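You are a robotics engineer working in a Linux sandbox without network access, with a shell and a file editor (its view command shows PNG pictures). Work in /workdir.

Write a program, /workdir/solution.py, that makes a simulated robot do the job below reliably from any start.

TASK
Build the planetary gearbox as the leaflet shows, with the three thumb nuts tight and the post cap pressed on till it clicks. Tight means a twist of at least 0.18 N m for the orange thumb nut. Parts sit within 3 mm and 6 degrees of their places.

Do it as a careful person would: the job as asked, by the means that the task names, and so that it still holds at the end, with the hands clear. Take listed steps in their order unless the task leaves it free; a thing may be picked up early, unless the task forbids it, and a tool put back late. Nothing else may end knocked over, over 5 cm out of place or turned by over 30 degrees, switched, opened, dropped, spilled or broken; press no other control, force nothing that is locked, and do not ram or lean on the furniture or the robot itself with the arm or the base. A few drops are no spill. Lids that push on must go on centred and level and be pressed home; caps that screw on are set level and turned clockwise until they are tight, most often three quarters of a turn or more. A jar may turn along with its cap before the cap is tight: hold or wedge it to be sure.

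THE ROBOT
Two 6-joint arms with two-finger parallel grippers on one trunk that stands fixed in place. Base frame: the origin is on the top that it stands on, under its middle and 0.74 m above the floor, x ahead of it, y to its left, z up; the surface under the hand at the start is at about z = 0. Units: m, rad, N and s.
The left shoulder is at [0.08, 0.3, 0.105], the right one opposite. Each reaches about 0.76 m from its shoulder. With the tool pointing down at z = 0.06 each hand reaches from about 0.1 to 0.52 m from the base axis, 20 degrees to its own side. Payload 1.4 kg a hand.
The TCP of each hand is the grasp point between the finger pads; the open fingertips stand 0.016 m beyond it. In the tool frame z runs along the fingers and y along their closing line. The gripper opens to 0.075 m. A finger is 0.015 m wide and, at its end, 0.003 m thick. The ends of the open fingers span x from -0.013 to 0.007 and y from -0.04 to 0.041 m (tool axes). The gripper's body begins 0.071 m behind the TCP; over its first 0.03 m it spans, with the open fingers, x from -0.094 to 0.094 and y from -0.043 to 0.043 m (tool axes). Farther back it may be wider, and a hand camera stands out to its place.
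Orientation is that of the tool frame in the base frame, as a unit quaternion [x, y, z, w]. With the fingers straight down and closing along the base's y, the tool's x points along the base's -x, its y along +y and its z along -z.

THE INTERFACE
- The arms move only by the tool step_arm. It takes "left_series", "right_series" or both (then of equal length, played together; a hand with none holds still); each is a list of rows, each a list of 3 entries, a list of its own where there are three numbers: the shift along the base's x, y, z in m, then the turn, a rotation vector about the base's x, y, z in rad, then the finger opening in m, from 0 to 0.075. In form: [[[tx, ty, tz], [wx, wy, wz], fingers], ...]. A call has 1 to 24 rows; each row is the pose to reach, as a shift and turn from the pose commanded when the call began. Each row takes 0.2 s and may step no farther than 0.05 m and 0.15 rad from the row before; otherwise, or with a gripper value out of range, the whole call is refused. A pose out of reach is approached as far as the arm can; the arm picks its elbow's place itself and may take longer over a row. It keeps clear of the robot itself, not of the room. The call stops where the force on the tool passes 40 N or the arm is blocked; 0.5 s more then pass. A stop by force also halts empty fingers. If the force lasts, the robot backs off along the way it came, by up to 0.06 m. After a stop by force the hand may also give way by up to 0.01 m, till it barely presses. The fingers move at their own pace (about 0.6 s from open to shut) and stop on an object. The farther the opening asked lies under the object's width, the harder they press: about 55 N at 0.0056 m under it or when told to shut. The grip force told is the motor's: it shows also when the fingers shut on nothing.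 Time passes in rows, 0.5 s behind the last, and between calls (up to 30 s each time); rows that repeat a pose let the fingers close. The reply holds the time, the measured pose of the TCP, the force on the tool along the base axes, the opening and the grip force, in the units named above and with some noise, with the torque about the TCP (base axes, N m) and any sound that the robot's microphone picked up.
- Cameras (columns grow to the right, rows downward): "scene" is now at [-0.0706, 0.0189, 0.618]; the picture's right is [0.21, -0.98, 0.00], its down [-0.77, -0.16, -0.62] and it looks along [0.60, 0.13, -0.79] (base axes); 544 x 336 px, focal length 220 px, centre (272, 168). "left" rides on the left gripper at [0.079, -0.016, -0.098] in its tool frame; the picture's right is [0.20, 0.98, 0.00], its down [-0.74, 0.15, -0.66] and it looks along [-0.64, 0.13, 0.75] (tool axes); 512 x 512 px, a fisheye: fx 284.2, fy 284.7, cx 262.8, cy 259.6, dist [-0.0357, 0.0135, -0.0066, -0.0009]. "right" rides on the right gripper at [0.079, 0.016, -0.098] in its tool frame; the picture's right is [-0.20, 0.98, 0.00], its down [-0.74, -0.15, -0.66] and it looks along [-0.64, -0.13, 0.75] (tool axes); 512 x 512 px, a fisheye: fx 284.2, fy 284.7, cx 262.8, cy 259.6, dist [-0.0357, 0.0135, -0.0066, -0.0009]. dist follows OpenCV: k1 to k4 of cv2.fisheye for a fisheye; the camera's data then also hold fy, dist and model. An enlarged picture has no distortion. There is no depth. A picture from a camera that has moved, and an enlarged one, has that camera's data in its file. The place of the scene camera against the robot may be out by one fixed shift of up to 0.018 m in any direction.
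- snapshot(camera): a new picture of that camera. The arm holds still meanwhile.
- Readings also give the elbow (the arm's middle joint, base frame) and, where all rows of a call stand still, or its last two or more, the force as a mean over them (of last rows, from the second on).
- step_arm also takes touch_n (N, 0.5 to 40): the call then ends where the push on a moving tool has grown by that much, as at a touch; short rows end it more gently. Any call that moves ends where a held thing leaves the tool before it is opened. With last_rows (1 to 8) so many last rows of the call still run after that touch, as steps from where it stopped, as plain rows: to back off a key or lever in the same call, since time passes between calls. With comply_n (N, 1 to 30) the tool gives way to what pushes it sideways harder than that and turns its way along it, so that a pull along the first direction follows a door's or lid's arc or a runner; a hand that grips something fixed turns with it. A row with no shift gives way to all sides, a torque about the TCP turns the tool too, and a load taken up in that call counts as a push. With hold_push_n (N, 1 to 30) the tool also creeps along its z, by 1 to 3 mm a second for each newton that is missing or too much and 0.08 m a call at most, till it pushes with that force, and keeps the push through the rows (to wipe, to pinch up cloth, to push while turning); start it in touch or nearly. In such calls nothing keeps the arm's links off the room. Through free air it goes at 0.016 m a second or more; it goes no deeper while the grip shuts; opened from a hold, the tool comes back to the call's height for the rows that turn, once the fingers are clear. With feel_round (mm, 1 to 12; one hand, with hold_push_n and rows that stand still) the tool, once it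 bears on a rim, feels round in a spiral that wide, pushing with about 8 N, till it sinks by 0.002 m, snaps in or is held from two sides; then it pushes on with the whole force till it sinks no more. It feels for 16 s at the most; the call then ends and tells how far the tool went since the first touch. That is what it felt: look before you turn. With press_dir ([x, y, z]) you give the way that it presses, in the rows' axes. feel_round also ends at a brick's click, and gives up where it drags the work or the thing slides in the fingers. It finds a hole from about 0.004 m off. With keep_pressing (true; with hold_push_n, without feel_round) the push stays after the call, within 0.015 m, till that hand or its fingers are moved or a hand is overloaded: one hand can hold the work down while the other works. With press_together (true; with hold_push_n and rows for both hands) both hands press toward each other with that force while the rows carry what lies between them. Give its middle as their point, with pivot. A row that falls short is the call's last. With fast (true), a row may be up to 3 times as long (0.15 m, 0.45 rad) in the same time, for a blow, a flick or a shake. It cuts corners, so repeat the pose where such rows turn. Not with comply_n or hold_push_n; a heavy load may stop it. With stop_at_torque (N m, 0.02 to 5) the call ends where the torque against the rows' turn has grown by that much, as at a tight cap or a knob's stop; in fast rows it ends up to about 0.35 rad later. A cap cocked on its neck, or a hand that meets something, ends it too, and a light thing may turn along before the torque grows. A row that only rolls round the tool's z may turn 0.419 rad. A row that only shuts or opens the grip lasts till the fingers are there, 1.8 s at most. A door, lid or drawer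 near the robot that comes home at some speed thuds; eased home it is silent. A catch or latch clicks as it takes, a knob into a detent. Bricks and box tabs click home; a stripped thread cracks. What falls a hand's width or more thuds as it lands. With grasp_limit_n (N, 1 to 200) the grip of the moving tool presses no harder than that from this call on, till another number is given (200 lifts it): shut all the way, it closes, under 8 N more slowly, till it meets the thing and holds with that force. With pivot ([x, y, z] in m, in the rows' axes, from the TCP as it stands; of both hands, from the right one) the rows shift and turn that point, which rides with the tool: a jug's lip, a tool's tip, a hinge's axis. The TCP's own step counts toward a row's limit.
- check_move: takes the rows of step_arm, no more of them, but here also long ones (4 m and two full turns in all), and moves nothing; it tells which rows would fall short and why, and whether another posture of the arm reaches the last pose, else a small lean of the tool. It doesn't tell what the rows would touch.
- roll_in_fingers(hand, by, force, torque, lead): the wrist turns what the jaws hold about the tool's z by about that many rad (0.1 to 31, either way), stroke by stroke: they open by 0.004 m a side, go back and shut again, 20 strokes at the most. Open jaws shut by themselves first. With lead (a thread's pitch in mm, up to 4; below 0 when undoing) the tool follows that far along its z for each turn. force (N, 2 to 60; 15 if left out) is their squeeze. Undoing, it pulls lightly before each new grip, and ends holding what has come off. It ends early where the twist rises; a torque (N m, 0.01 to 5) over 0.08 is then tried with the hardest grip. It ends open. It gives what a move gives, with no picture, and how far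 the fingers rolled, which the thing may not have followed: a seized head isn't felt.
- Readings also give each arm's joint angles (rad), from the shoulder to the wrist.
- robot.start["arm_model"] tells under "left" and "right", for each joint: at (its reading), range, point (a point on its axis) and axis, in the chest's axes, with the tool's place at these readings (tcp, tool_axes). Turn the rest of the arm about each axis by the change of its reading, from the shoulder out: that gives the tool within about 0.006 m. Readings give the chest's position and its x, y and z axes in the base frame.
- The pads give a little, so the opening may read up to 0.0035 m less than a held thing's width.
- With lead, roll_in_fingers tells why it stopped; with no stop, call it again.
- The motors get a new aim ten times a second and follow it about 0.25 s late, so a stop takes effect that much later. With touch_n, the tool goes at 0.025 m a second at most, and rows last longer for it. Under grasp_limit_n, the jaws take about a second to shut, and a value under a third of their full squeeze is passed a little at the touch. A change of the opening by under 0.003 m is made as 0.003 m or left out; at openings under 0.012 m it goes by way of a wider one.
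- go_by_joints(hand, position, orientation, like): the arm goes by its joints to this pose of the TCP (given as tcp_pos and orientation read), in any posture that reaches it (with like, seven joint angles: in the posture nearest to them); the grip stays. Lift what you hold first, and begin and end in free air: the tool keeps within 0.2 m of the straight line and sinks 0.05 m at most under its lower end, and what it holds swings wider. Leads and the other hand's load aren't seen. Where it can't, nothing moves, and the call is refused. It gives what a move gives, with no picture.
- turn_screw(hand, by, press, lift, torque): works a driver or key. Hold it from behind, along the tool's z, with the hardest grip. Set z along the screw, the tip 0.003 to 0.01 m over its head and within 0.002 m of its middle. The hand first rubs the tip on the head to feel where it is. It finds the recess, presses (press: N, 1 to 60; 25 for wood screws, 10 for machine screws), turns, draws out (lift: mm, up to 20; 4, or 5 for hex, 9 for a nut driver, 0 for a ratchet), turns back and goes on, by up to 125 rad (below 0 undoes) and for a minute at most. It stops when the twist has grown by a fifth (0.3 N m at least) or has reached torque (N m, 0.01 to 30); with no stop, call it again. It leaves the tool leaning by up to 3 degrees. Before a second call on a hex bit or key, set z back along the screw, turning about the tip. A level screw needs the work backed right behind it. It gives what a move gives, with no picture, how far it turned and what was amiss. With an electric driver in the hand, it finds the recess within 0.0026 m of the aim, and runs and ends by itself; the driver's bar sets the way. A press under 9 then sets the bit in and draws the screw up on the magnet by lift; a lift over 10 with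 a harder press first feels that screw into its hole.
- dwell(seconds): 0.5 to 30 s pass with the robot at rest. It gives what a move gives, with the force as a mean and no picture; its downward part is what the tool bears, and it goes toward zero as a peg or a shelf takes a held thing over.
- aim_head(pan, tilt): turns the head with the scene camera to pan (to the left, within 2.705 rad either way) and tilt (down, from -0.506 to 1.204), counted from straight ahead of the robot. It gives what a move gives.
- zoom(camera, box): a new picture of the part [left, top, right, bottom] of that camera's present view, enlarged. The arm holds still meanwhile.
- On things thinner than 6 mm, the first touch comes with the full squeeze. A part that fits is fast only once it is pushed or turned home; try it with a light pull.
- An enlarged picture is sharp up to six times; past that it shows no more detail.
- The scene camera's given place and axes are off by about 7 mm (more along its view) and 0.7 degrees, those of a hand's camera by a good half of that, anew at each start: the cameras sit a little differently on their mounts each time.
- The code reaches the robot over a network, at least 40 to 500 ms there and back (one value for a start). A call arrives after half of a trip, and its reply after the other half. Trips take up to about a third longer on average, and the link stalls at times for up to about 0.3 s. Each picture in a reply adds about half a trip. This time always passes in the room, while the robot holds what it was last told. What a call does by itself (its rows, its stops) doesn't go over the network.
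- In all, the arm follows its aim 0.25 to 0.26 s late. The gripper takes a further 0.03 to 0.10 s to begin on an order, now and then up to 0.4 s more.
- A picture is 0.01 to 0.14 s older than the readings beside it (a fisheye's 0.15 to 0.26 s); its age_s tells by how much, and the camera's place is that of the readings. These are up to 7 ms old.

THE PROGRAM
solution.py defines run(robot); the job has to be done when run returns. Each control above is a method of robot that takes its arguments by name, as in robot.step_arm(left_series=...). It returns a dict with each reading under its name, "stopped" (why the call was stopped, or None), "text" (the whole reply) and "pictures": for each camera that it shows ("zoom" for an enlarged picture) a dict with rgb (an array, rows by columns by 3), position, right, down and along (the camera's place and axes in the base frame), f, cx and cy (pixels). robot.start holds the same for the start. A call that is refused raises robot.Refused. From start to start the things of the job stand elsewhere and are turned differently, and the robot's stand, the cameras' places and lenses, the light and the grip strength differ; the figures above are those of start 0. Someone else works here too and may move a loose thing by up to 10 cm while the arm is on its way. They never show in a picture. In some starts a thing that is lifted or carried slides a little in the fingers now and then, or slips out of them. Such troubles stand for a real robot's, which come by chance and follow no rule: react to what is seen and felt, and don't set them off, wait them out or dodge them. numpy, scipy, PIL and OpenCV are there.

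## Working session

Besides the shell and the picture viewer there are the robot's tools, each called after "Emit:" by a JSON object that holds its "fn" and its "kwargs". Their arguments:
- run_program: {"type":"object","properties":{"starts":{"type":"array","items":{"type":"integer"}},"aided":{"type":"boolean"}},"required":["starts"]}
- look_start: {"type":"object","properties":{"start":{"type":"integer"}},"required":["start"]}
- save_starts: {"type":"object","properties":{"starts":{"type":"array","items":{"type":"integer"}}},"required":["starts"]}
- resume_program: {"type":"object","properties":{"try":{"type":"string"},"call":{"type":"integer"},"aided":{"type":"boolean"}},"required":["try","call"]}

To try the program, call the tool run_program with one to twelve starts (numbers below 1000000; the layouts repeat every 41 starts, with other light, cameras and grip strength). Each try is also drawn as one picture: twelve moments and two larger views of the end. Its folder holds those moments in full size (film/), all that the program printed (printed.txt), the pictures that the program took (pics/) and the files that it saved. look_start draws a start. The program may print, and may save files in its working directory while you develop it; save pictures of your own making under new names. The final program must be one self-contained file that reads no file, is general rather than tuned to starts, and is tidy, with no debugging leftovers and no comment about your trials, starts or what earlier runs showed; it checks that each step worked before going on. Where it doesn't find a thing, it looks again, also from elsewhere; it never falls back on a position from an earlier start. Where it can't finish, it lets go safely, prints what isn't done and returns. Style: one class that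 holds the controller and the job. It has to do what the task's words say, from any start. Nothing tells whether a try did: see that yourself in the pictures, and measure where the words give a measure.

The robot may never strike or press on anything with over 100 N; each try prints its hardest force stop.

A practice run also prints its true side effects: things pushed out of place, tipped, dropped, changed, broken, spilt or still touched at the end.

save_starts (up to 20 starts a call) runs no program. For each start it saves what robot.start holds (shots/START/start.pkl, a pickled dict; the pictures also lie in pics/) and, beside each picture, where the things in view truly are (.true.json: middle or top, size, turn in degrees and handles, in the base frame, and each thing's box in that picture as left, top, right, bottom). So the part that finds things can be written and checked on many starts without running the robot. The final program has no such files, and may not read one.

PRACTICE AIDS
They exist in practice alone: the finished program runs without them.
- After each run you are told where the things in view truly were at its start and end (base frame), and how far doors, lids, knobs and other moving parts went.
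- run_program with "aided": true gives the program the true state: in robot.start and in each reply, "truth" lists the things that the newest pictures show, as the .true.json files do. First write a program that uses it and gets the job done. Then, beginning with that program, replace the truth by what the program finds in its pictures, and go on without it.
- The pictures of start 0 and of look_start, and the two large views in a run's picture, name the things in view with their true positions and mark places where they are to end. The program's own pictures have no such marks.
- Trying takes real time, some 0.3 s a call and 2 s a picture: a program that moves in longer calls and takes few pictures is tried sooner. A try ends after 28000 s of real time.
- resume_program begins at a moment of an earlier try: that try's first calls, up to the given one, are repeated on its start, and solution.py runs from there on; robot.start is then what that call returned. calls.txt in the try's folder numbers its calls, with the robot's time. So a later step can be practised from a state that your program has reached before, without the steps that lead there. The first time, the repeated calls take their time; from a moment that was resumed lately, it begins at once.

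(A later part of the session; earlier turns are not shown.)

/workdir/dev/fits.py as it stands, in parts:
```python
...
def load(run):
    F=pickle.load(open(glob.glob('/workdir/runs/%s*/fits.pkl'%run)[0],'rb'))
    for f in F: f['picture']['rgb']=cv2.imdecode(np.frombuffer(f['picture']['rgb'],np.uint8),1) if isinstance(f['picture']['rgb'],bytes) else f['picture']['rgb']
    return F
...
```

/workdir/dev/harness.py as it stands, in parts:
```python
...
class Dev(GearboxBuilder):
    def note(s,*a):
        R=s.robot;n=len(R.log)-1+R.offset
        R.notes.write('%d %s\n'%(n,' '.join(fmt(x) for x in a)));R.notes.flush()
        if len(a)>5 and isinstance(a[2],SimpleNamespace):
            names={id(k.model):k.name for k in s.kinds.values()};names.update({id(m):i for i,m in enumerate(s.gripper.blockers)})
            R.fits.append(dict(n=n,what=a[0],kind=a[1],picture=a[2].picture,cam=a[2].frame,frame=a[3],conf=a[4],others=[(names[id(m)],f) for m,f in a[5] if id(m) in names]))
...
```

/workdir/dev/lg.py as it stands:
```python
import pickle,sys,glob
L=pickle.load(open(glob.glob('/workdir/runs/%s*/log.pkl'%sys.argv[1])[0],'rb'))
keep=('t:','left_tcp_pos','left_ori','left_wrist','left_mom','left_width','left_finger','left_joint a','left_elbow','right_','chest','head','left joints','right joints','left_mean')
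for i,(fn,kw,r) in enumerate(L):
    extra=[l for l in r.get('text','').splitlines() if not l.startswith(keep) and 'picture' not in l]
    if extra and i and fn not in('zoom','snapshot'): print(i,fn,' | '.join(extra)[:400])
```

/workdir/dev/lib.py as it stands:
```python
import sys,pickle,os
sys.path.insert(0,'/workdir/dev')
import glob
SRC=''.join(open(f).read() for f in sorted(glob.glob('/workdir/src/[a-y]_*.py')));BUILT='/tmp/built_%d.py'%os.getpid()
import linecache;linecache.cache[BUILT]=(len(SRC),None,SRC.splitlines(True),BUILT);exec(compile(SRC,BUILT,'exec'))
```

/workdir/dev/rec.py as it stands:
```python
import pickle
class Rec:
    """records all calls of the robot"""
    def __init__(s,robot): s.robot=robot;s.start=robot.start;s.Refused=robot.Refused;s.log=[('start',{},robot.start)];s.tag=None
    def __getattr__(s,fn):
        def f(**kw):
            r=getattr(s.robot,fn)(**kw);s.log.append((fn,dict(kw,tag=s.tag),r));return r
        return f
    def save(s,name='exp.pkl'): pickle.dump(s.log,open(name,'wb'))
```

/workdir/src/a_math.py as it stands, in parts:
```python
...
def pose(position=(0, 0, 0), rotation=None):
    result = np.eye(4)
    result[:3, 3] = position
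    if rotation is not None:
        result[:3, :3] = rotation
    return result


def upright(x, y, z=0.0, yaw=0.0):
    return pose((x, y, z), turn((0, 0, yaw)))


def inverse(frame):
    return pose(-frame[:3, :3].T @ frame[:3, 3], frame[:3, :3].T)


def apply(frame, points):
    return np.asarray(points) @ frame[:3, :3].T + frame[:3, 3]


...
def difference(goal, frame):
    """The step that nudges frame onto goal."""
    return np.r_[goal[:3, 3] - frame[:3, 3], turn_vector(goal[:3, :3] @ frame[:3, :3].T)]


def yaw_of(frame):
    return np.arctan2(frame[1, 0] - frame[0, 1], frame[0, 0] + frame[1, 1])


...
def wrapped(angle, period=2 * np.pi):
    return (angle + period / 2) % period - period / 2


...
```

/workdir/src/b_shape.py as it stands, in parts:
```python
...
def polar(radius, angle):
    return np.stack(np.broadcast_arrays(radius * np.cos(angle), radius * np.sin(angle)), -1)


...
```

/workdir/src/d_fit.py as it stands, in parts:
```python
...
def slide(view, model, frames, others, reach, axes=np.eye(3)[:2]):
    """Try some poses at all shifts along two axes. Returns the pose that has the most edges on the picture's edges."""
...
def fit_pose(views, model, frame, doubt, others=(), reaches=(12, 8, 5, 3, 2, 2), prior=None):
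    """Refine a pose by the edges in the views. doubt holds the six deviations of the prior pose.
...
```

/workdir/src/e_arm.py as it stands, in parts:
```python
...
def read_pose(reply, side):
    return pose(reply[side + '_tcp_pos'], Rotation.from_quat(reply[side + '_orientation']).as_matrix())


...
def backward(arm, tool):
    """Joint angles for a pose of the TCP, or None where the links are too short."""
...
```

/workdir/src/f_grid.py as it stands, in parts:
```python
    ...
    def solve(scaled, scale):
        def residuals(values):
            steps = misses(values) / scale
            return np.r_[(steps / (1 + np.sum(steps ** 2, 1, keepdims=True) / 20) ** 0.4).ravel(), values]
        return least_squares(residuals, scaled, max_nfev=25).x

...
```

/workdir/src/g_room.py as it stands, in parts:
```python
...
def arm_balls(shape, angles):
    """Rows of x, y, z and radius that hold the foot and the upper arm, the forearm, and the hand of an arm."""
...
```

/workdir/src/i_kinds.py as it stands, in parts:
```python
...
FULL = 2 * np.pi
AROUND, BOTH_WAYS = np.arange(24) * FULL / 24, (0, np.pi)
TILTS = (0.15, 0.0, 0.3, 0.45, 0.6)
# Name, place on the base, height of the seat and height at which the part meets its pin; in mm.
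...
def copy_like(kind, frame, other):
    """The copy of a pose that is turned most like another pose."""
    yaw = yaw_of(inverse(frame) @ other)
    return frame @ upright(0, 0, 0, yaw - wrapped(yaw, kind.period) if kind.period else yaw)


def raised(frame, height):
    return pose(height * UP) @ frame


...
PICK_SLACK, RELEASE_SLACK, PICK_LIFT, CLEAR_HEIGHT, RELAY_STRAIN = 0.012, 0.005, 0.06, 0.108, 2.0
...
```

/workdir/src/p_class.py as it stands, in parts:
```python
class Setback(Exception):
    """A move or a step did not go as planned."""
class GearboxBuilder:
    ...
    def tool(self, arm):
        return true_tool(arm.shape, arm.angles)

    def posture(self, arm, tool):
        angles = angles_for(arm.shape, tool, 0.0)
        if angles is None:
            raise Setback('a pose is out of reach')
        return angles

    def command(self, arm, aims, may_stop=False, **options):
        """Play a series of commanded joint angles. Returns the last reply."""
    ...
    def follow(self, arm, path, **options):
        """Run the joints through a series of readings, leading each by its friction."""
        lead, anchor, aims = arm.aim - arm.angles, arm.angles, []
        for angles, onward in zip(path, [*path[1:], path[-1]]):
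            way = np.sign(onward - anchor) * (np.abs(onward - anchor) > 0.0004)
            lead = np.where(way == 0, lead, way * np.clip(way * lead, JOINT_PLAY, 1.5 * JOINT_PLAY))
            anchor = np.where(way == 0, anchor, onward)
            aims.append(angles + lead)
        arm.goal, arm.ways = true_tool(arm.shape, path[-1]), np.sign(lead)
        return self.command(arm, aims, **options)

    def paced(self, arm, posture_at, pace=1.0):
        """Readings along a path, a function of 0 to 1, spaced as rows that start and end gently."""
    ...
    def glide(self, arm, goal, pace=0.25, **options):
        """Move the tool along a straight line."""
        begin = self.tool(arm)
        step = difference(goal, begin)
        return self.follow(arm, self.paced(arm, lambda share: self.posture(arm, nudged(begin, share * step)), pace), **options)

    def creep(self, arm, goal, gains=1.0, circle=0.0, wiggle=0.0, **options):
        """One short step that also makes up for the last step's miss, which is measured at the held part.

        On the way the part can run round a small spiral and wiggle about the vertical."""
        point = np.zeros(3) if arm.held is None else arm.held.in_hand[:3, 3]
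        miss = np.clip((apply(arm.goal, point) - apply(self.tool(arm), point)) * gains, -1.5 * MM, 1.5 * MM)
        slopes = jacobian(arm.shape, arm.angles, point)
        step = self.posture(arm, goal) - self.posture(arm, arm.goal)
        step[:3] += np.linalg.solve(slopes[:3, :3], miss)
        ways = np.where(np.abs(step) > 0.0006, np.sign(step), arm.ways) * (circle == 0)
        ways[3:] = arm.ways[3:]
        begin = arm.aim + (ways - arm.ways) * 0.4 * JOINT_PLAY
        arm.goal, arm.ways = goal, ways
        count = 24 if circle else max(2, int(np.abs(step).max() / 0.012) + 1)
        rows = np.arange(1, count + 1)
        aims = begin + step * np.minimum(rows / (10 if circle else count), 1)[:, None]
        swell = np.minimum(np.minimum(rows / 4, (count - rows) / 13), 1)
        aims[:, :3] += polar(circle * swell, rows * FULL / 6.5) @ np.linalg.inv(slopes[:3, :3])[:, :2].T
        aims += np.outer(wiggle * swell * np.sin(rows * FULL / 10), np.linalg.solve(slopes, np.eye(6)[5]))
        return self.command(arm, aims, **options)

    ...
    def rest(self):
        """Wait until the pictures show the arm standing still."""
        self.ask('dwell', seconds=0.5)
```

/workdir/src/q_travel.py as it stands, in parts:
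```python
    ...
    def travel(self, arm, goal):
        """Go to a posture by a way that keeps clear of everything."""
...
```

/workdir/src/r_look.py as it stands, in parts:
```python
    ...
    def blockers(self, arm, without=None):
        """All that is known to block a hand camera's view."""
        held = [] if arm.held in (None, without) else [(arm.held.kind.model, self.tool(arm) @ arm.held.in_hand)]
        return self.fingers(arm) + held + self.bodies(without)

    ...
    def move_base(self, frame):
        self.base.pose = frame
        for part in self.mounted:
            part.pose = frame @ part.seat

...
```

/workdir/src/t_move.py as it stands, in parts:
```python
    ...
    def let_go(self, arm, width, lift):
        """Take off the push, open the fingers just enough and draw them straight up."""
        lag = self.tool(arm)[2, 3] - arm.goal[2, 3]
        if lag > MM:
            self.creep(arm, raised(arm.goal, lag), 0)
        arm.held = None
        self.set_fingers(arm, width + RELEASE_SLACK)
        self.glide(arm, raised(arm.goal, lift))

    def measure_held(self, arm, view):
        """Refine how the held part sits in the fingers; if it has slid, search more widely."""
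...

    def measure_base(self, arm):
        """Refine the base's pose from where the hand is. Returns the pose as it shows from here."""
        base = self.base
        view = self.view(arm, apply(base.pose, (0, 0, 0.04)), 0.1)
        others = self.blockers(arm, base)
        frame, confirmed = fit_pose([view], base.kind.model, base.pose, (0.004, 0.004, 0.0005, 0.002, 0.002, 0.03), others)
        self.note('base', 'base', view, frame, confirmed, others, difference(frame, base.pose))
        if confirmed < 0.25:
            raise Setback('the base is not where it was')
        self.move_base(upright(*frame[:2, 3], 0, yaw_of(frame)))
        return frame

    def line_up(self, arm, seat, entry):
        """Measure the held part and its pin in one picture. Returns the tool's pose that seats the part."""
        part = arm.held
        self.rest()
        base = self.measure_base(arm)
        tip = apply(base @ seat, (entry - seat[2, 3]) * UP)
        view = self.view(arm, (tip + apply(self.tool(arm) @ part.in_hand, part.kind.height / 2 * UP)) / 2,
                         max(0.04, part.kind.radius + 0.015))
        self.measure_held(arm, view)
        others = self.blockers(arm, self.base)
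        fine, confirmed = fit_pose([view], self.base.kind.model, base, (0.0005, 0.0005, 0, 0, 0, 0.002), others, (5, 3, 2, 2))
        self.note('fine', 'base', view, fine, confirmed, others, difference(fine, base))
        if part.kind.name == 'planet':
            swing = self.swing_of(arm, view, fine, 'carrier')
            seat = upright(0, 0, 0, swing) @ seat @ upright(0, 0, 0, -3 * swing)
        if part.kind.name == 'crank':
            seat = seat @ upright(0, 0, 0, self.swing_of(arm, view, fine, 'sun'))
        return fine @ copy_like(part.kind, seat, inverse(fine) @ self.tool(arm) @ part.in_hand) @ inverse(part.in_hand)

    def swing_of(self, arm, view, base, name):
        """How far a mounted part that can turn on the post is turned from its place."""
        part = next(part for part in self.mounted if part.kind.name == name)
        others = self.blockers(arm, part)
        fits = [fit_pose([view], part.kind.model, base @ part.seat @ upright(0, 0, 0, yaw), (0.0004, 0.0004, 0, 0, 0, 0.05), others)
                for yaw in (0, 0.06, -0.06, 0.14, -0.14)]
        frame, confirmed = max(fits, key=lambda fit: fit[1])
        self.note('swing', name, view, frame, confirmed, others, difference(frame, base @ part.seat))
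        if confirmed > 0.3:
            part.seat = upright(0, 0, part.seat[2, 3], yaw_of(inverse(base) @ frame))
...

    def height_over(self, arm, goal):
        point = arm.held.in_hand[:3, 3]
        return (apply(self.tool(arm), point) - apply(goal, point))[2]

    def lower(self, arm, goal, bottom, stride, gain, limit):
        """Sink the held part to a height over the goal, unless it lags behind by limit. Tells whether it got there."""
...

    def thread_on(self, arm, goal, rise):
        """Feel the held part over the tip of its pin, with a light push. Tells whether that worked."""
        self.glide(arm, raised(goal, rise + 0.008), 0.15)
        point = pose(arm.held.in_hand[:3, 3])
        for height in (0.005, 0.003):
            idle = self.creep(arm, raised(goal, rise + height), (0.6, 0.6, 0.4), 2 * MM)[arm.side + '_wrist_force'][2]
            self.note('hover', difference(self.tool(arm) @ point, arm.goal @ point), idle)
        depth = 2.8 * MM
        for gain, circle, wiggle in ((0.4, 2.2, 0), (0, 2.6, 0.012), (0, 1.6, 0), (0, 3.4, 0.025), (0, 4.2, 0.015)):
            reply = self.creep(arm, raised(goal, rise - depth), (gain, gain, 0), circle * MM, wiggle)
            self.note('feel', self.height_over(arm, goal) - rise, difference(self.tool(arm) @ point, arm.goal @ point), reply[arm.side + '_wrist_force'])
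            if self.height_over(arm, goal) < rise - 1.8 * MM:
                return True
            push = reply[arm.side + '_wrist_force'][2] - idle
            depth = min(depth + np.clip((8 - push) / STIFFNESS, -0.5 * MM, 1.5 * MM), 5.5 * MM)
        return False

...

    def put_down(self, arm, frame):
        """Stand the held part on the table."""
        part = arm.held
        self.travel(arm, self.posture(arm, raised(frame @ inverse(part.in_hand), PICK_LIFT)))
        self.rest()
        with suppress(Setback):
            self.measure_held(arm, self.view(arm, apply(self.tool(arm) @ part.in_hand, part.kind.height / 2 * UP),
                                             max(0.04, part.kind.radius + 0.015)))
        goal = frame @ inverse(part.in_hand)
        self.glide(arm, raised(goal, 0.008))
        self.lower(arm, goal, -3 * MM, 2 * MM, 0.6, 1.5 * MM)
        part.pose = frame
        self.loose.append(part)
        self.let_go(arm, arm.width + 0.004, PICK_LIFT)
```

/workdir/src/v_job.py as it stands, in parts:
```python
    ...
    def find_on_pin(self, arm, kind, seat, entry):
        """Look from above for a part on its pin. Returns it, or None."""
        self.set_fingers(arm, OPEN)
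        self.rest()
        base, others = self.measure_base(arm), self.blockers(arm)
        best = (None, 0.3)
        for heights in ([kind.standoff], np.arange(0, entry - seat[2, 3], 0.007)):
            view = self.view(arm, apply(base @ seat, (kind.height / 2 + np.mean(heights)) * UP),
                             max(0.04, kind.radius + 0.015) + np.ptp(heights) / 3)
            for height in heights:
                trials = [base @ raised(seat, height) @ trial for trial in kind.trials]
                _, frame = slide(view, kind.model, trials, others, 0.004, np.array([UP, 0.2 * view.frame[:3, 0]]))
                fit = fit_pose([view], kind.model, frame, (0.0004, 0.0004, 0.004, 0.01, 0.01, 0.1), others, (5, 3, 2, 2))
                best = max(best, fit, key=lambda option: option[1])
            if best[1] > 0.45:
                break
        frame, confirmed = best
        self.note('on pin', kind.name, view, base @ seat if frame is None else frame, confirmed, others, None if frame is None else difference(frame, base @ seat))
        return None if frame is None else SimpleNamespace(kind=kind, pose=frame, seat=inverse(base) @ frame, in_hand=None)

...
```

View /tmp/m.png

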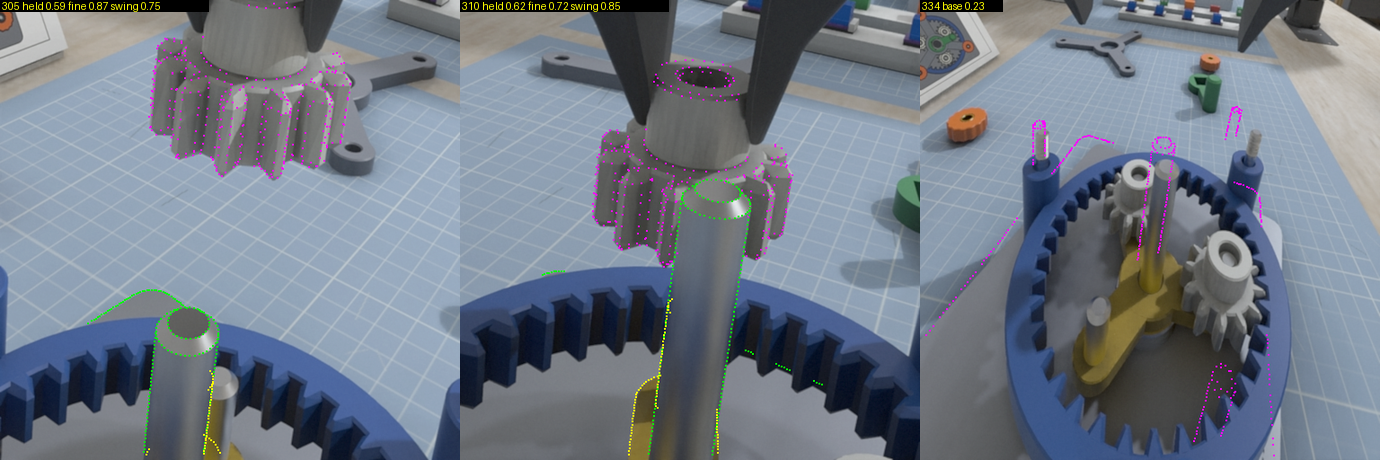

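```bash
cd /workdir
python - <<'E'
s=open('src/p_class.py').read()
a=s.index("        count = 24 if circle");b=s.index("        return self.command(arm, aims, **options)\n\n    def set_fingers")
s=s[:a]+'''        count = 24 if circle else max(2, int(np.abs(step).max() / 0.012) + 1)
        shares = np.arange(1, count + 1) / count
        aims, swell = begin + np.outer(shares, step), np.sin(np.pi * shares)
        aims[:, :3] += polar(circle * swell, 3.7 * FULL * shares) @ np.linalg.inv(slopes[:3, :3])[:, :2].T
        aims += np.outer(wiggle * swell * np.sin(2.5 * FULL * shares), np.linalg.solve(slopes, np.eye(6)[5]))
'''+s[b:]
open('src/p_class.py','w').write(s)

s=open('src/t_move.py').read()
s=s.replace('''        lag = self.tool(arm)[2, 3] - arm.goal[2, 3]
        if lag > MM:
            self.creep(arm, raised(arm.goal, lag), 0)
        arm.held = None
''','''        arm.held, arm.goal = None, self.tool(arm)
        self.command(arm, [arm.angles])
''')
a=s.index("    def measure_base(");b=s.index("    def height_over(")
s=s[:a]+'''    def measure_base(self, arm):
        """Refine the base's pose from where the hand is. Returns the pose as it shows from here, and the view."""
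        base, doubt = self.base, (0.004, 0.004, 0.0005, 0.002, 0.002, 0.03)
        view = self.view(arm, apply(base.pose, (0, 0, 0.04)), 0.1)
        model, others = base.kind.model, self.blockers(arm, base)
        frame, confirmed = fit_pose([view], model, base.pose, doubt, others)
        if confirmed < 0.55:
            trials = [base.pose @ upright(0, 0, 0, yaw) for yaw in np.linspace(-0.25, 0.25, 21)]
            fit = fit_pose([view], model, slide(view, model, trials, others, 0.025)[1], doubt, others)
            frame, confirmed = fit if fit[1] > confirmed + 0.02 else (frame, confirmed)
        self.note('base', 'base', view, frame, confirmed, others, difference(frame, base.pose))
        if confirmed < 0.33:
            raise Setback('the base is not where it was')
        self.move_base(upright(*frame[:2, 3], 0, yaw_of(frame)))
        return frame, view

    def line_up(self, arm, seat, entry):
        """Measure the held part and its pin in one picture. Returns the tool's pose that seats the part."""
        part = arm.held
        self.rest()
        base, wide = self.measure_base(arm)
        tip = apply(base @ seat, (entry - seat[2, 3]) * UP)
        view = self.view(arm, (tip + apply(self.tool(arm) @ part.in_hand, part.kind.height / 2 * UP)) / 2,
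                         max(0.04, part.kind.radius + 0.015))
        self.measure_held(arm, view)
        others = self.blockers(arm, self.base)
        fine, confirmed = fit_pose([view], self.base.kind.model, base, (0.0005, 0.0005, 0, 0, 0, 0.002), others, (5, 3, 2, 2))
        self.note('fine', 'base', view, fine, confirmed, others, difference(fine, base))
        if part.kind.name == 'planet':
            swing = self.swing_of(arm, [wide, view], fine, 'carrier')
            seat = upright(0, 0, 0, swing) @ seat @ upright(0, 0, 0, -3 * swing)
        if part.kind.name == 'crank':
            seat = seat @ upright(0, 0, 0, self.swing_of(arm, [wide, view], fine, 'sun'))
        return fine @ copy_like(part.kind, seat, inverse(fine) @ self.tool(arm) @ part.in_hand) @ inverse(part.in_hand)

    def swing_of(self, arm, views, base, name):
        """How far a mounted part that can turn on the post is turned from its place."""
        part = next(part for part in self.mounted if part.kind.name == name)
        others = self.blockers(arm, part)
        fits = [fit_pose(views, part.kind.model, base @ part.seat @ upright(0, 0, 0, yaw), (0.0004, 0.0004, 0, 0, 0, 0.05), others)
                for yaw in (0, 0.08, -0.08, 0.18, -0.18)]
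        frame, confirmed = max(fits, key=lambda fit: fit[1])
        self.note('swing', name, views[0], frame, confirmed, others, difference(frame, base @ part.seat))
        if confirmed > 0.3:
            part.seat = upright(0, 0, part.seat[2, 3], yaw_of(inverse(base) @ frame))
        return wrapped(yaw_of(part.seat), part.kind.period)

'''+s[b:]
a=s.index("    def thread_on(");b=s.index("    def put_down(")
s=s[:a]+'''    def thread_on(self, arm, goal, rise, circle):
        """Let the held part spiral slowly down onto the tip of its pin, so that it slides in at a light touch."""
        point = pose(arm.held.in_hand[:3, 3])
        self.creep(arm, raised(goal, rise + 0.007), 0.5)
        for height, gain in ((4, 0.5), (2.5, 0.5), (0.7, 0.4), (-1.1, 0), (-2.8, 0), (-4, 0)):
            reply = self.creep(arm, raised(goal, rise + height * MM), gain, circle, 0.25 * circle / max(arm.held.kind.radius, 0.03) * (height < 0))
            self.note('feel', height, self.height_over(arm, goal) - rise, difference(self.tool(arm) @ point, arm.goal @ point), reply[arm.side + '_wrist_force'])
            if height < 0 and self.height_over(arm, goal) < rise - 2 * MM:
                return True
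        return False

    def work_down(self, arm, goal):
        """Push the threaded part down to its seat. Tells whether it got there, or so near that it will slide home."""
        kind = arm.held.kind
        for again in (False, True):
            if again:
                self.creep(arm, raised(goal, self.height_over(arm, goal) - 1.5 * MM), 0, 3 * MM, 0.7 * MM / kind.radius)
            if self.lower(arm, goal, 0.018, 7 * MM, 0, kind.push / STIFFNESS):
                self.lower(arm, goal, kind.standoff - 3 * MM, 3 * MM, 0, kind.push / STIFFNESS)
            if self.height_over(arm, goal) < kind.standoff + (11 * MM if kind.name in GEARS else 2 * MM):
                return True
        return False

    def insert(self, arm, seat, entry):
        """Thread the held part onto its pin and lower it to its seat."""
        part, rise = arm.held, entry - seat[2, 3]
        goal = self.base.pose @ seat @ inverse(part.in_hand)
        self.travel(arm, self.posture(arm, raised(goal, CLEAR_HEIGHT - seat[2, 3])))
        goal = self.line_up(arm, seat, entry)
        self.glide(arm, raised(goal, self.height_over(arm, goal) - 0.003))
        for circle, phase in ((3, 0), (4, 0), (2.4, 0.1), (5, -0.1), (3.3, 0.2)):
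            self.glide(arm, raised(goal, rise + 0.018), 0.2)
            self.creep(arm, raised(goal, rise + 0.016), 0.5, 3 * MM)
            goal = self.line_up(arm, seat @ upright(0, 0, 0, phase * (part.kind.name in GEARS)), entry)
            if self.thread_on(arm, goal, rise, circle * MM) and self.work_down(arm, goal):
                return
            self.note('jam', self.height_over(arm, goal))
            self.glide(arm, raised(goal, rise + 0.021), 0.15)
        self.spoilt.append(goal)
        raise Setback('the %s does not go onto its pin' % part.kind.name)

'''+s[b:]
open('src/t_move.py','w').write(s)
s=open('src/i_kinds.py').read()
s=s.replace("TILTS = (0.15","GEARS = ('planet', 'sun')\nTILTS = (0.15")
open('src/i_kinds.py','w').write(s)
s=open('src/u_fix.py').read()
s=s.replace("base = self.measure_base(arm)\n","base, _ = self.measure_base(arm)\n")
open('src/u_fix.py','w').write(s)
s=open('src/v_job.py').read()
s=s.replace("base, others = self.measure_base(arm), self.blockers(arm)","base, others = self.measure_base(arm)[0], self.blockers(arm)")
open('src/v_job.py','w').write(s)
E
cat > dev/show.sh <<'E'
#!/bin/bash
# usage: show.sh RUN pattern
R=$(ls -d /workdir/runs/$1* | head -1); grep -E "$2" $R/notes.txt | cut -c1-${3:-140}
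E
chmod +x dev/show.sh; python -c "exec(open('dev/harness.py').read())"
```

```text
(no output)
```

Emit:
{"fn": "run_program", "kwargs": {"starts": [87], "aided": true}}

```text
start 87: the program crashed; ended at 1737 s after 820 calls; force stops 0; side effects: none; picture: runs/026_start87/film.png
truly, at the start (base frame, m): gearbox base middle [0.31, 0.195, 0.045], turned -98.0 degrees; sealed bearing middle [0.291, 0.45, 0.005], turned 103.0 degrees; planet carrier middle [0.169, 0.268, 0.016], turned -108.0 degrees; ring gear middle [0.411, 0.421, 0.024], turned 86.0 degrees; planet gear middle [0.307, 0.54, 0.014], turned -11.0 degrees; planet gear middle [0.245, 0.394, 0.014], turned 166.0 degrees; planet gear middle [0.121, 0.505, 0.014], turned -114.0 degrees; sun gear middle [0.467, 0.211, 0.025], turned 153.0 degrees; three-armed cover middle [0.388, -0.064, 0.004], turned 157.0 degrees; hand crank middle [0.267, 0.019, 0.018], turned 103.0 degrees; orange thumb nut middle [0.26, -0.042, 0.008], turned -13.0 degrees; orange thumb nut middle [0.078, 0.158, 0.008], turned -107.0 degrees; orange thumb nut middle [0.452, 0.126, 0.008], turned 13.0 degrees; post cap middle [0.435, 0.296, 0.008], turned 36.0 degrees; yellow fuse middle [0.395, -0.248, 0.017], turned -90.0 degrees; radio module middle [0.445, -0.248, 0.024], turned -90.0 degrees
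truly, at the end (base frame, m): gearbox base middle [0.311, 0.194, 0.045], turned -99.0 degrees; ring gear middle [0.299, 0.203, 0.034], turned 21.0 degrees; planet gear middle [0.313, 0.168, 0.041], turned -128.0 degrees; planet gear middle [0.273, 0.2, 0.041], turned 110.0 degrees; sun gear middle [0.302, 0.196, 0.052], turned 171.0 degrees; three-armed cover middle [0.292, 0.184, 0.062], turned 141.0 degrees; hand crank middle [0.267, 0.019, 0.018], turned 103.0 degrees; orange thumb nut middle [0.26, -0.042, 0.008], turned -13.0 degrees; orange thumb nut middle [0.078, 0.158, 0.008], turned -107.0 degrees; orange thumb nut middle [0.363, 0.186, 0.074], turned 48.0 degrees; post cap middle [0.435, 0.296, 0.008], turned 36.0 degrees; plug-in relay middle [0.295, -0.248, 0.019], turned -90.0 degrees; red fuse middle [0.245, -0.248, 0.017], turned -90.0 degrees; terminal plug middle [0.195, -0.248, 0.019], turned -90.0 degrees; terminal plug middle [0.345, -0.248, 0.019], turned -90.0 degrees; spares holder middle [0.32, -0.248, 0.007], turned -90.0 degrees
left arm: a pose was out of reach
left arm: a pose was out of reach
left arm: a pose was out of reach
left arm: a pose was out of reach
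left arm: a pose was out of reach
left arm: a pose was out of reach
left arm: a pose was out of reach
left arm: a pose was out of reach
left arm: a pose was out of reach
left arm: a pose was out of reach
left arm: a pose was out of reach
left arm: a pose was out of reach
Traceback (most recent call last):
  File "solution.py", line 4, in run
    try: g.build()
         ~~~~~~~^^
  File "/tmp/built_5210.py", line 1768, in build
    self.carry_on()
    ~~~~~~~~~~~~~^^
  File "/tmp/built_5210.py", line 1772, in carry_on
    self.mount(*step)
    ~~~~~~~~~~^^^^^^^
  File "<string>", line 28, in mount
  File "/tmp/built_5210.py", line 1760, in mount
    raise Setback('the %s could not be mounted' % name)
<run_path>.Setback: the nut could not be mounted
```

```bash
cd /workdir; dev/show.sh 026 'CHECK|SETBACK|jam|on pin|feel -[124]|swing|stroke|turn|tight'; python dev/lg.py 026
```

```text
68 CHECKPOINT bearing t= None
96 feel -1.1 -0.001248 [0.0 0.2 -0.1|0.2 0.8 -0.5] [2.1, -1.5, 0.4]
97 feel -2.8 -0.00305 [0.0 -0.1 -0.2|0.2 0.8 -0.6] [-0.1, -0.2, 0.4]
126 on pin bearing  (301.3 196.3 9.8 y-98.1 t0.0) 0.6782  [-0.0 0.2 -0.4|-0.0 -0.0 0.1]
126 CHECKPOINT carrier t= None
154 feel -1.1 -0.00153 [0.4 0.1 -0.4|0.2 0.5 -0.8] [0.1, 0.1, 0.1]
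155 feel -2.8 -0.003089 [-0.2 0.3 -0.3|0.4 0.3 -0.8] [-0.1, -0.2, -1.1]
177 on pin carrier  (301.5 195.7 19.9 y-99.1 t0.3) 0.6886  [-0.1 -0.5 0.7|0.3 0.1 -1.1]
177 CHECKPOINT ring t= None
206 feel -1.1 -0.0001428 [0.8 0.3 1.0|0.0 0.0 -0.4] [0.4, 1.4, 1.3]
207 feel -2.8 -0.003215 [0.1 -0.1 -0.4|0.1 0.3 -0.4] [-0.7, 0.0, -1.6]
230 on pin ring  (301.6 195.5 9.7 y-98.6 t0.1) 0.6794  [0.4 -0.5 -0.2|-0.1 -0.1 -0.3]
230 CHECKPOINT planet t= None
247 swing carrier  (300.7 194.3 19.6 y-99.4 t0.3) 0.7748  [0.1 -0.0 -0.0|0.0 0.0 0.2]
253 swing carrier  (301.0 194.9 19.7 y-99.4 t0.0) 0.7224  [-0.2 -0.6 -0.0|0.0 -0.0 -0.2]
258 feel -1.1 -0.0007081 [-0.2 -0.5 0.4|-0.2 -0.0 0.5] [-0.7, 0.6, -0.3]
259 feel -2.8 -0.00301 [0.1 -0.9 -0.2|-0.1 -0.2 0.4] [-1.9, 0.2, -0.8]
275 on pin planet  (271.8 200.8 27.2 y-99.0 t0.3) 0.547  [-0.0 0.4 0.6|-0.1 -0.3 -0.8]
275 CHECKPOINT planet t= None
292 swing carrier  (301.0 195.3 19.4 y-100.2 t0.0) 0.7729  [-0.2 -0.1 -0.0|-0.0 -0.0 -0.7]
298 swing carrier  (301.4 196.8 19.6 y-99.8 t0.0) 0.7324  [-0.2 -0.2 -0.0|0.0 -0.0 0.1]
303 feel -1.1 -0.001247 [1.6 0.1 -0.1|0.1 -0.6 0.4] [-0.7, 0.8, -1.0]
304 feel -2.8 -0.002661 [1.7 -0.1 0.1|0.2 -0.5 0.4] [-0.9, 0.7, -0.1]
320 on pin planet  (313.1 169.0 27.0 y-98.5 t0.3) 0.6452  [0.6 0.5 0.5|0.3 -0.0 -0.3]
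320 CHECKPOINT planet t= None
337 swing carrier  (301.0 195.2 19.7 y-96.8 t0.0) 0.736  [-0.1 -0.0 -0.0|-0.0 -0.0 3.3]
343 swing carrier  (301.1 195.0 20.0 y-96.6 t0.0) 0.718  [-0.2 -0.2 -0.0|0.0 0.0 0.2]
348 feel -1.1 -0.001116 [1.9 -1.4 -0.0|-0.3 -0.3 -0.2] [1.2, 0.0, -0.4]
349 feel -2.8 -0.002727 [-0.2 -0.3 0.1|-0.3 -0.2 -0.3] [-1.9, 0.3, -0.6]
365 on pin planet  (319.8 220.7 26.0 y-73.6 t0.2) 0.4154  [-0.5 0.9 -0.4|-0.2 -0.0 24.5]
365 CHECKPOINT sun t= None
393 feel -1.1 -0.0002319 [1.5 -0.5 0.9|-0.4 -0.1 -0.4] [0.2, -0.2, 0.2]
394 feel -2.8 -0.002459 [0.1 -0.6 0.3|-0.2 0.1 -0.5] [1.5, -0.9, 0.6]
415 on pin sun  (301.1 195.2 27.3 y-98.6 t0.1) 0.6208  [-0.1 -0.3 0.9|0.1 -0.1 -0.2]
415 CHECKPOINT cover t= None
443 feel -1.1 -0.001278 [0.3 0.0 -0.2|-0.4 -0.2 0.6] [0.5, 0.1, 0.6]
444 feel -2.8 -0.003474 [0.1 -0.1 -0.7|-0.1 0.0 0.3] [1.4, -1.6, -0.6]
459 on pin cover  (300.8 195.1 58.0 y-98.2 t0.4) 0.7737  [-0.5 -0.3 -0.0|-0.0 0.4 -0.1]
459 CHECKPOINT nut t= None
487 feel -1.1 0.0003529 [3.7 -0.5 1.5|-0.3 -0.8 -0.6] [1.9, -0.8, 4.0]
488 feel -2.8 -5.148e-05 [3.4 -1.0 2.7|-0.6 -0.9 -0.5] [-1.3, 1.2, 3.3]
489 feel -4 -0.0004574 [2.7 -1.4 3.5|-0.4 -0.8 -0.6] [0.4, -1.3, 9.0]
489 jam 0.01154
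500 feel -1.1 -0.001915 [-0.7 -0.4 -0.8|-0.3 0.2 0.7] [1.6, -0.6, -0.6]
501 feel -2.8 -0.00361 [-0.1 0.2 -0.8|-0.3 0.0 0.7] [-1.9, 0.5, -1.8]
511 on pin nut  (363.0 186.9 72.4 y-83.9 t0.1) 0.7333  [-0.1 0.1 6.0|-0.0 -0.0 14.1]
511 stroke 8.029 3.84 0.225
521 turn 0.05 [0.7 0.6 -1.7|-0.5 -0.2 1.4] 
531 turn 0.05 [1.6 2.8 -1.5|-0.1 -0.2 0.9] 
541 turn 0.05 [1.0 1.9 -1.5|0.1 -0.2 1.4] 
551 turn 0.06 [1.1 1.7 -1.0|0.2 -0.5 1.4] 
561 turn 0.08 [0.7 0.7 -1.6|0.1 -0.2 1.2] 
571 turn 0.02 [2.0 0.7 -1.1|0.2 -0.4 1.3] 
581 turn 0.03 [1.4 1.3 -2.1|-0.1 -0.2 1.1] 
591 turn 0.06 [1.4 2.0 -1.8|-0.1 -0.1 1.4] 
601 turn 0.03 [0.9 1.8 -1.4|-0.1 -0.4 1.3] 
611 turn 0.2 [-0.7 0.6 -2.2|-0.6 -0.0 2.2] 
621 turn 0.23 [-2.5 -1.1 -2.1|-0.8 0.5 2.1] 
631 tight 15 14 0.12 [-1.1 -0.3 -0.3|0.4 0.4 1.0] [-2.3, 2.6, 1.3] 
632 tight 15 12.9 0.15 [-1.0 -0.2 -0.3|0.5 0.4 0.5] [0.6, 1.3, 1.5] 
633 tight 15 11.2 0.11 [-0.2 -0.3 -0.5|0.5 0.3 0.5] [-0.2, -0.8, 2.1] 
634 tight 15 9.7 0.14 [0.3 -0.3 -0.8|0.3 0.0 0.5] [-2.0, 1.9, 1.2] 
635 tight 15 10.4 0.22 [0.1 -0.2 -0.6|0.2 -0.2 1.2] [2.6, 0.4, 2.3] 
636 tight 15 12.7 0.22 [-1.1 0.0 -0.8|0.5 -0.3 1.0] [3.3, 0.2, 4.4] 
637 tight 15 13 0.23 [-0.6 -0.0 -0.9|0.6 -0.3 0.7] [-0.1, 1.5, 1.2] 
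638 tight 15 14.2 0.21 [-0.4 -0.6 -0.7|0.8 -0.2 0.8] [-1.4, 3.4, 0.2] 
646 tight 25 21.1 0.2 [-0.3 -2.1 -1.2|0.3 0.4 1.2] [-1.6, 1.7, 0.4] 
647 tight 25 20.6 0.17 [-0.1 -2.2 -1.4|-0.0 0.2 1.0] [0.6, 1.4, 2.6] 
648 tight 25 22.7 0.14 [-0.3 -1.5 -1.2|0.3 -0.1 1.0] [0.6, -1.9, 1.1] 
649 tight 25 19.9 0.25 [0.0 -2.0 -1.3|0.1 0.0 0.8] [-1.0, 1.5, 0.5] 
650 tight 25 20.4 0.33 [-0.4 -2.0 -1.3|0.3 0.0 1.8] [-1.4, 1.0, 1.0] 
651 tight 25 23.6 0.32 [-0.4 -2.2 -1.1|0.3 -0.2 1.8] [2.2, -0.3, -0.5] 
652 tight 25 23.5 0.41 [0.3 -2.5 -1.2|-0.0 -0.5 2.4] [1.1, 0.6, 0.1] 
653 tight 25 23.3 0.43 [0.4 -2.6 -1.4|-0.0 -0.4 2.5] [4.0, 0.0, 3.1] 
661 tight 35 34.4 0.49 [-1.4 -2.0 -0.6|0.2 0.3 2.7] [0.1, -0.1, 2.4] 
662 tight 35 35.3 0.44 [-1.4 -2.2 -0.8|0.4 0.4 2.3] [-3.1, 1.8, 0.0] 
663 tight 35 36.3 0.44 [-1.1 -1.9 -0.7|0.1 0.2 2.6] [2.2, -0.4, 4.7] 
664 tight 35 36.5 0.39 [-1.4 -1.9 -0.8|0.1 0.3 2.0] [-1.2, 0.9, 1.8] 
665 tight 35 35.3 0.28 [-0.3 -1.3 -0.4|0.2 -0.2 1.8] [-0.2, -1.0, 0.6] 
666 tight 35 34.3 0.21 [-1.0 -1.2 -0.9|-0.1 -0.1 1.2] [-0.5, -0.1, 1.4] 
667 tight 35 32.4 0.14 [0.1 -1.0 -0.6|0.4 -0.4 0.7] [1.8, -1.3, 2.5] 
668 tight 35 31.3 0.32 [-0.0 -2.0 -0.7|-0.1 -0.2 1.6] [2.3, -1.1, 4.6] 
676 tight 200 60 0.54 [-0.5 -2.3 -0.2|0.3 0.0 2.9] [5.2, 0.5, 8.0] 
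677 tight 200 60.4 0.56 [-0.4 -2.3 -0.2|0.2 -0.1 3.4] [-2.1, 0.7, 0.7] 
678 tight 200 60.1 0.62 [-0.3 -2.2 -0.4|0.3 0.4 3.7] [-3.2, 0.5, 1.0] 
679 tight 200 60 0.68 [-0.4 -2.6 -0.2|0.2 -0.1 3.6] [3.4, 1.4, 6.3] 
680 tight 200 59.7 0.72 [-0.4 -2.6 -0.1|0.1 -0.2 3.7] [2.2, 2.4, 4.8] 
681 tight 200 60.2 0.76 [-1.1 -2.8 -0.1|0.1 -0.4 3.9] [4.8, 1.9, 4.7] 
682 tight 200 60.3 0.8 [-0.7 -3.2 -0.0|-0.0 -0.7 4.4] [3.8, 1.1, 4.6] 
683 tight 200 60.5 0.86 [-0.4 -3.4 -0.1|-0.0 -0.7 4.7] [3.3, -0.8, 6.8] 
686 CHECKPOINT nut t= 1530
695 SETBACK left arm: a pose was out of reach
706 SETBACK left arm: a pose was out of reach
717 SETBACK left arm: a pose was out of reach
728 SETBACK left arm: a pose was out of reach
739 SETBACK left arm: a pose was out of reach
750 SETBACK left arm: a pose was out of reach
761 SETBACK left arm: a pose was out of reach
772 SETBACK left arm: a pose was out of reach
783 SETBACK left arm: a pose was out of reach
794 SETBACK left arm: a pose was out of reach
805 SETBACK left arm: a pose was out of reach
816 SETBACK left arm: a pose was out of reach
695 step_arm left hand out of reach, approached as far as the arm can: row 3 (row 3: the arm would meet the robot's body; short by 0.004 m and 0.0 rad)
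706 step_arm left hand out of reach, approached as far as the arm can: row 4 (row 4: the arm would meet the robot's body; short by 0.006 m and 0.0 rad)
717 step_arm left hand out of reach, approached as far as the arm can: row 4 (row 4: the arm would meet the robot's body; short by 0.007 m and 0.0 rad)
728 step_arm left hand out of reach, approached as far as the arm can: row 4 (row 4: the arm would meet the robot's body; short by 0.007 m and 0.0 rad)
739 step_arm left hand out of reach, approached as far as the arm can: row 3 (row 3: the arm would meet the robot's body; short by 0.003 m and 0.0 rad)
750 step_arm left hand out of reach, approached as far as the arm can: row 4 (row 4: the arm would meet the robot's body; short by 0.005 m and 0.0 rad)
761 step_arm left hand out of reach, approached as far as the arm can: row 4 (row 4: the arm would meet the robot's body; short by 0.007 m and 0.0 rad)
772 step_arm left hand out of reach, approached as far as the arm can: row 4 (row 4: the arm would meet the robot's body; short by 0.004 m and 0.0 rad)
783 step_arm left hand out of reach, approached as far as the arm can: row 5 (row 5: the arm would meet the robot's body; short by 0.005 m and 0.0 rad)
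794 step_arm left hand out of reach, approached as far as the arm can: row 4 (row 4: the arm would meet the robot's body; short by 0.007 m and 0.0 rad)
805 step_arm left hand out of reach, approached as far as the arm can: row 4 (row 4: the arm would meet the robot's body; short by 0.004 m and 0.0 rad)
816 step_arm left hand out of reach, approached as far as the arm can: row 3 (row 3: the arm would meet the robot's body; short by 0.007 m and 0.0 rad)
```

```bash
cd /workdir
cat > /tmp/t2.py <<'E'
exec(open('/workdir/dev/harness.py').read())
L=pickle.load(open('/workdir/runs/026_start87/log.pkl','rb'));S=pickle.load(open('/workdir/runs/026_start87/states.pkl','rb'))
a=SimpleNamespace(**S[686]['arms']['left'])
for n in (695,706,750):
    r=L[n][2];q=backward(a.nominal,read_pose(r,'left'));print(q.round(2).tolist(),r['left_tcp_pos'],r['left_elbow'])
    up,fo,ha=arm_balls(a.shape,q)
    for nm,b in (('upper',up),('fore',fo),('hand',ha)): print(nm,'pole',(np.hypot(b[:,0],b[:,1])-b[:,3]-.025)*1e3,'z',b[:,2]*1e3)
    print('hand-upper',(np.linalg.norm(ha[:,None,:3]-up[:,:3],axis=2)-ha[:,None,3]-up[:,3]).min(1)*1e3,(np.linalg.norm(ha[:,None,:3]-up[:,:3],axis=2)-ha[:,None,3]-up[:,3]).min(0)*1e3)
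E
python /tmp/t2.py; ls runs/026_start87/film
```

```text
[-1.53, -0.48, 2.26, 1.28, 0.15, 0.98] [0.0781, 0.1588, 0.0428] [0.0551, 0.403, 0.3391]
upper pole [233.1 233.1 233.1 225.7 243.3 261.  278.8 296.6 314.5 332.5] z [ 30.   70.  110.  102.6 141.7 180.9 220.  259.2 298.4 337.5]
fore pole [321.  283.2 245.5 208.2 171.1 134.7  99.2] z [381.5 365.3 349.2 333.  316.8 300.6 284.4]
hand pole [ 41.8  96.3  95.7  98.1  54.5  92.1 100.7 131.4 106.7 132.4 178.3 224.1 233.8] z [216.  210.7 159.9 209.3 121.  121.1 109.5 109.6  66.6  39.6 152.9 137.6 137.7]
hand-upper [151.4  89.6  78.3  91.1 109.9  68.6  87.2  32.3  61.2  75.1  62.7  80.3  50.4] [ 63.9  46.3  40.   32.3  54.5  77.1 105.1 135.4 164.3 196.8]
[-1.52, -0.47, 2.26, 1.27, 0.15, 0.98] [0.0781, 0.1596, 0.041] [0.055, 0.4008, 0.34]
upper pole [233.1 233.1 233.1 225.7 242.9 260.2 277.6 295.  312.5 330.1] z [ 30.   70.  110.  102.6 141.9 181.3 220.6 260.  299.3 338.7]
fore pole [318.1 280.5 243.2 206.1 169.3 133.2  98.1] z [382.6 365.9 349.2 332.6 315.9 299.3 282.6]
hand pole [ 42.1  95.9  95.6  97.7  54.8  91.8 101.3 131.4 107.2 133.1 178.6 224.8 234.2] z [213.6 208.8 158.1 207.5 118.8 119.5 107.3 108.1  64.7  37.8 151.1 135.8 136.1]
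hand-upper [151.1  89.3  78.   90.8 109.8  68.7  87.   32.2  61.3  74.2  62.   79.7  49.8] [ 63.1  45.9  40.   32.2  54.6  76.9 105.2 135.4 164.4 196.9]
[-1.53, -0.47, 2.26, 1.27, 0.15, 0.96] [0.0774, 0.1591, 0.0404] [0.0561, 0.401, 0.34]
upper pole [233.1 233.1 233.1 225.7 242.9 260.3 277.7 295.2 312.8 330.4] z [ 30.   70.  110.  102.6 141.9 181.3 220.6 260.  299.3 338.7]
fore pole [318.2 280.7 243.3 206.1 169.3 133.   97.7] z [382.5 365.7 349.  332.2 315.5 298.7 281.9]
hand pole [ 40.6  95.1  94.9  97.   54.   91.1 100.5 130.7 106.5 132.4 177.8 224.  233.4] z [213.2 208.2 157.4 206.8 118.2 118.6 106.8 107.3  64.1  37.2 150.7 135.5 135.8]
hand-upper [151.   89.1  78.1  90.7 110.2  69.4  87.1  32.7  61.8  74.5  61.3  78.5  48.5] [ 63.1  46.1  40.5  32.7  55.3  75.8 104.3 135.7 164.8 197.4]
00_0s.png
01_42s.png
02_95s.png
03_164s.png
04_265s.png
05_412s.png
06_572s.png
07_752s.png
08_931s.png
09_1153s.png
10_1422s.png
11_1737s.png
```

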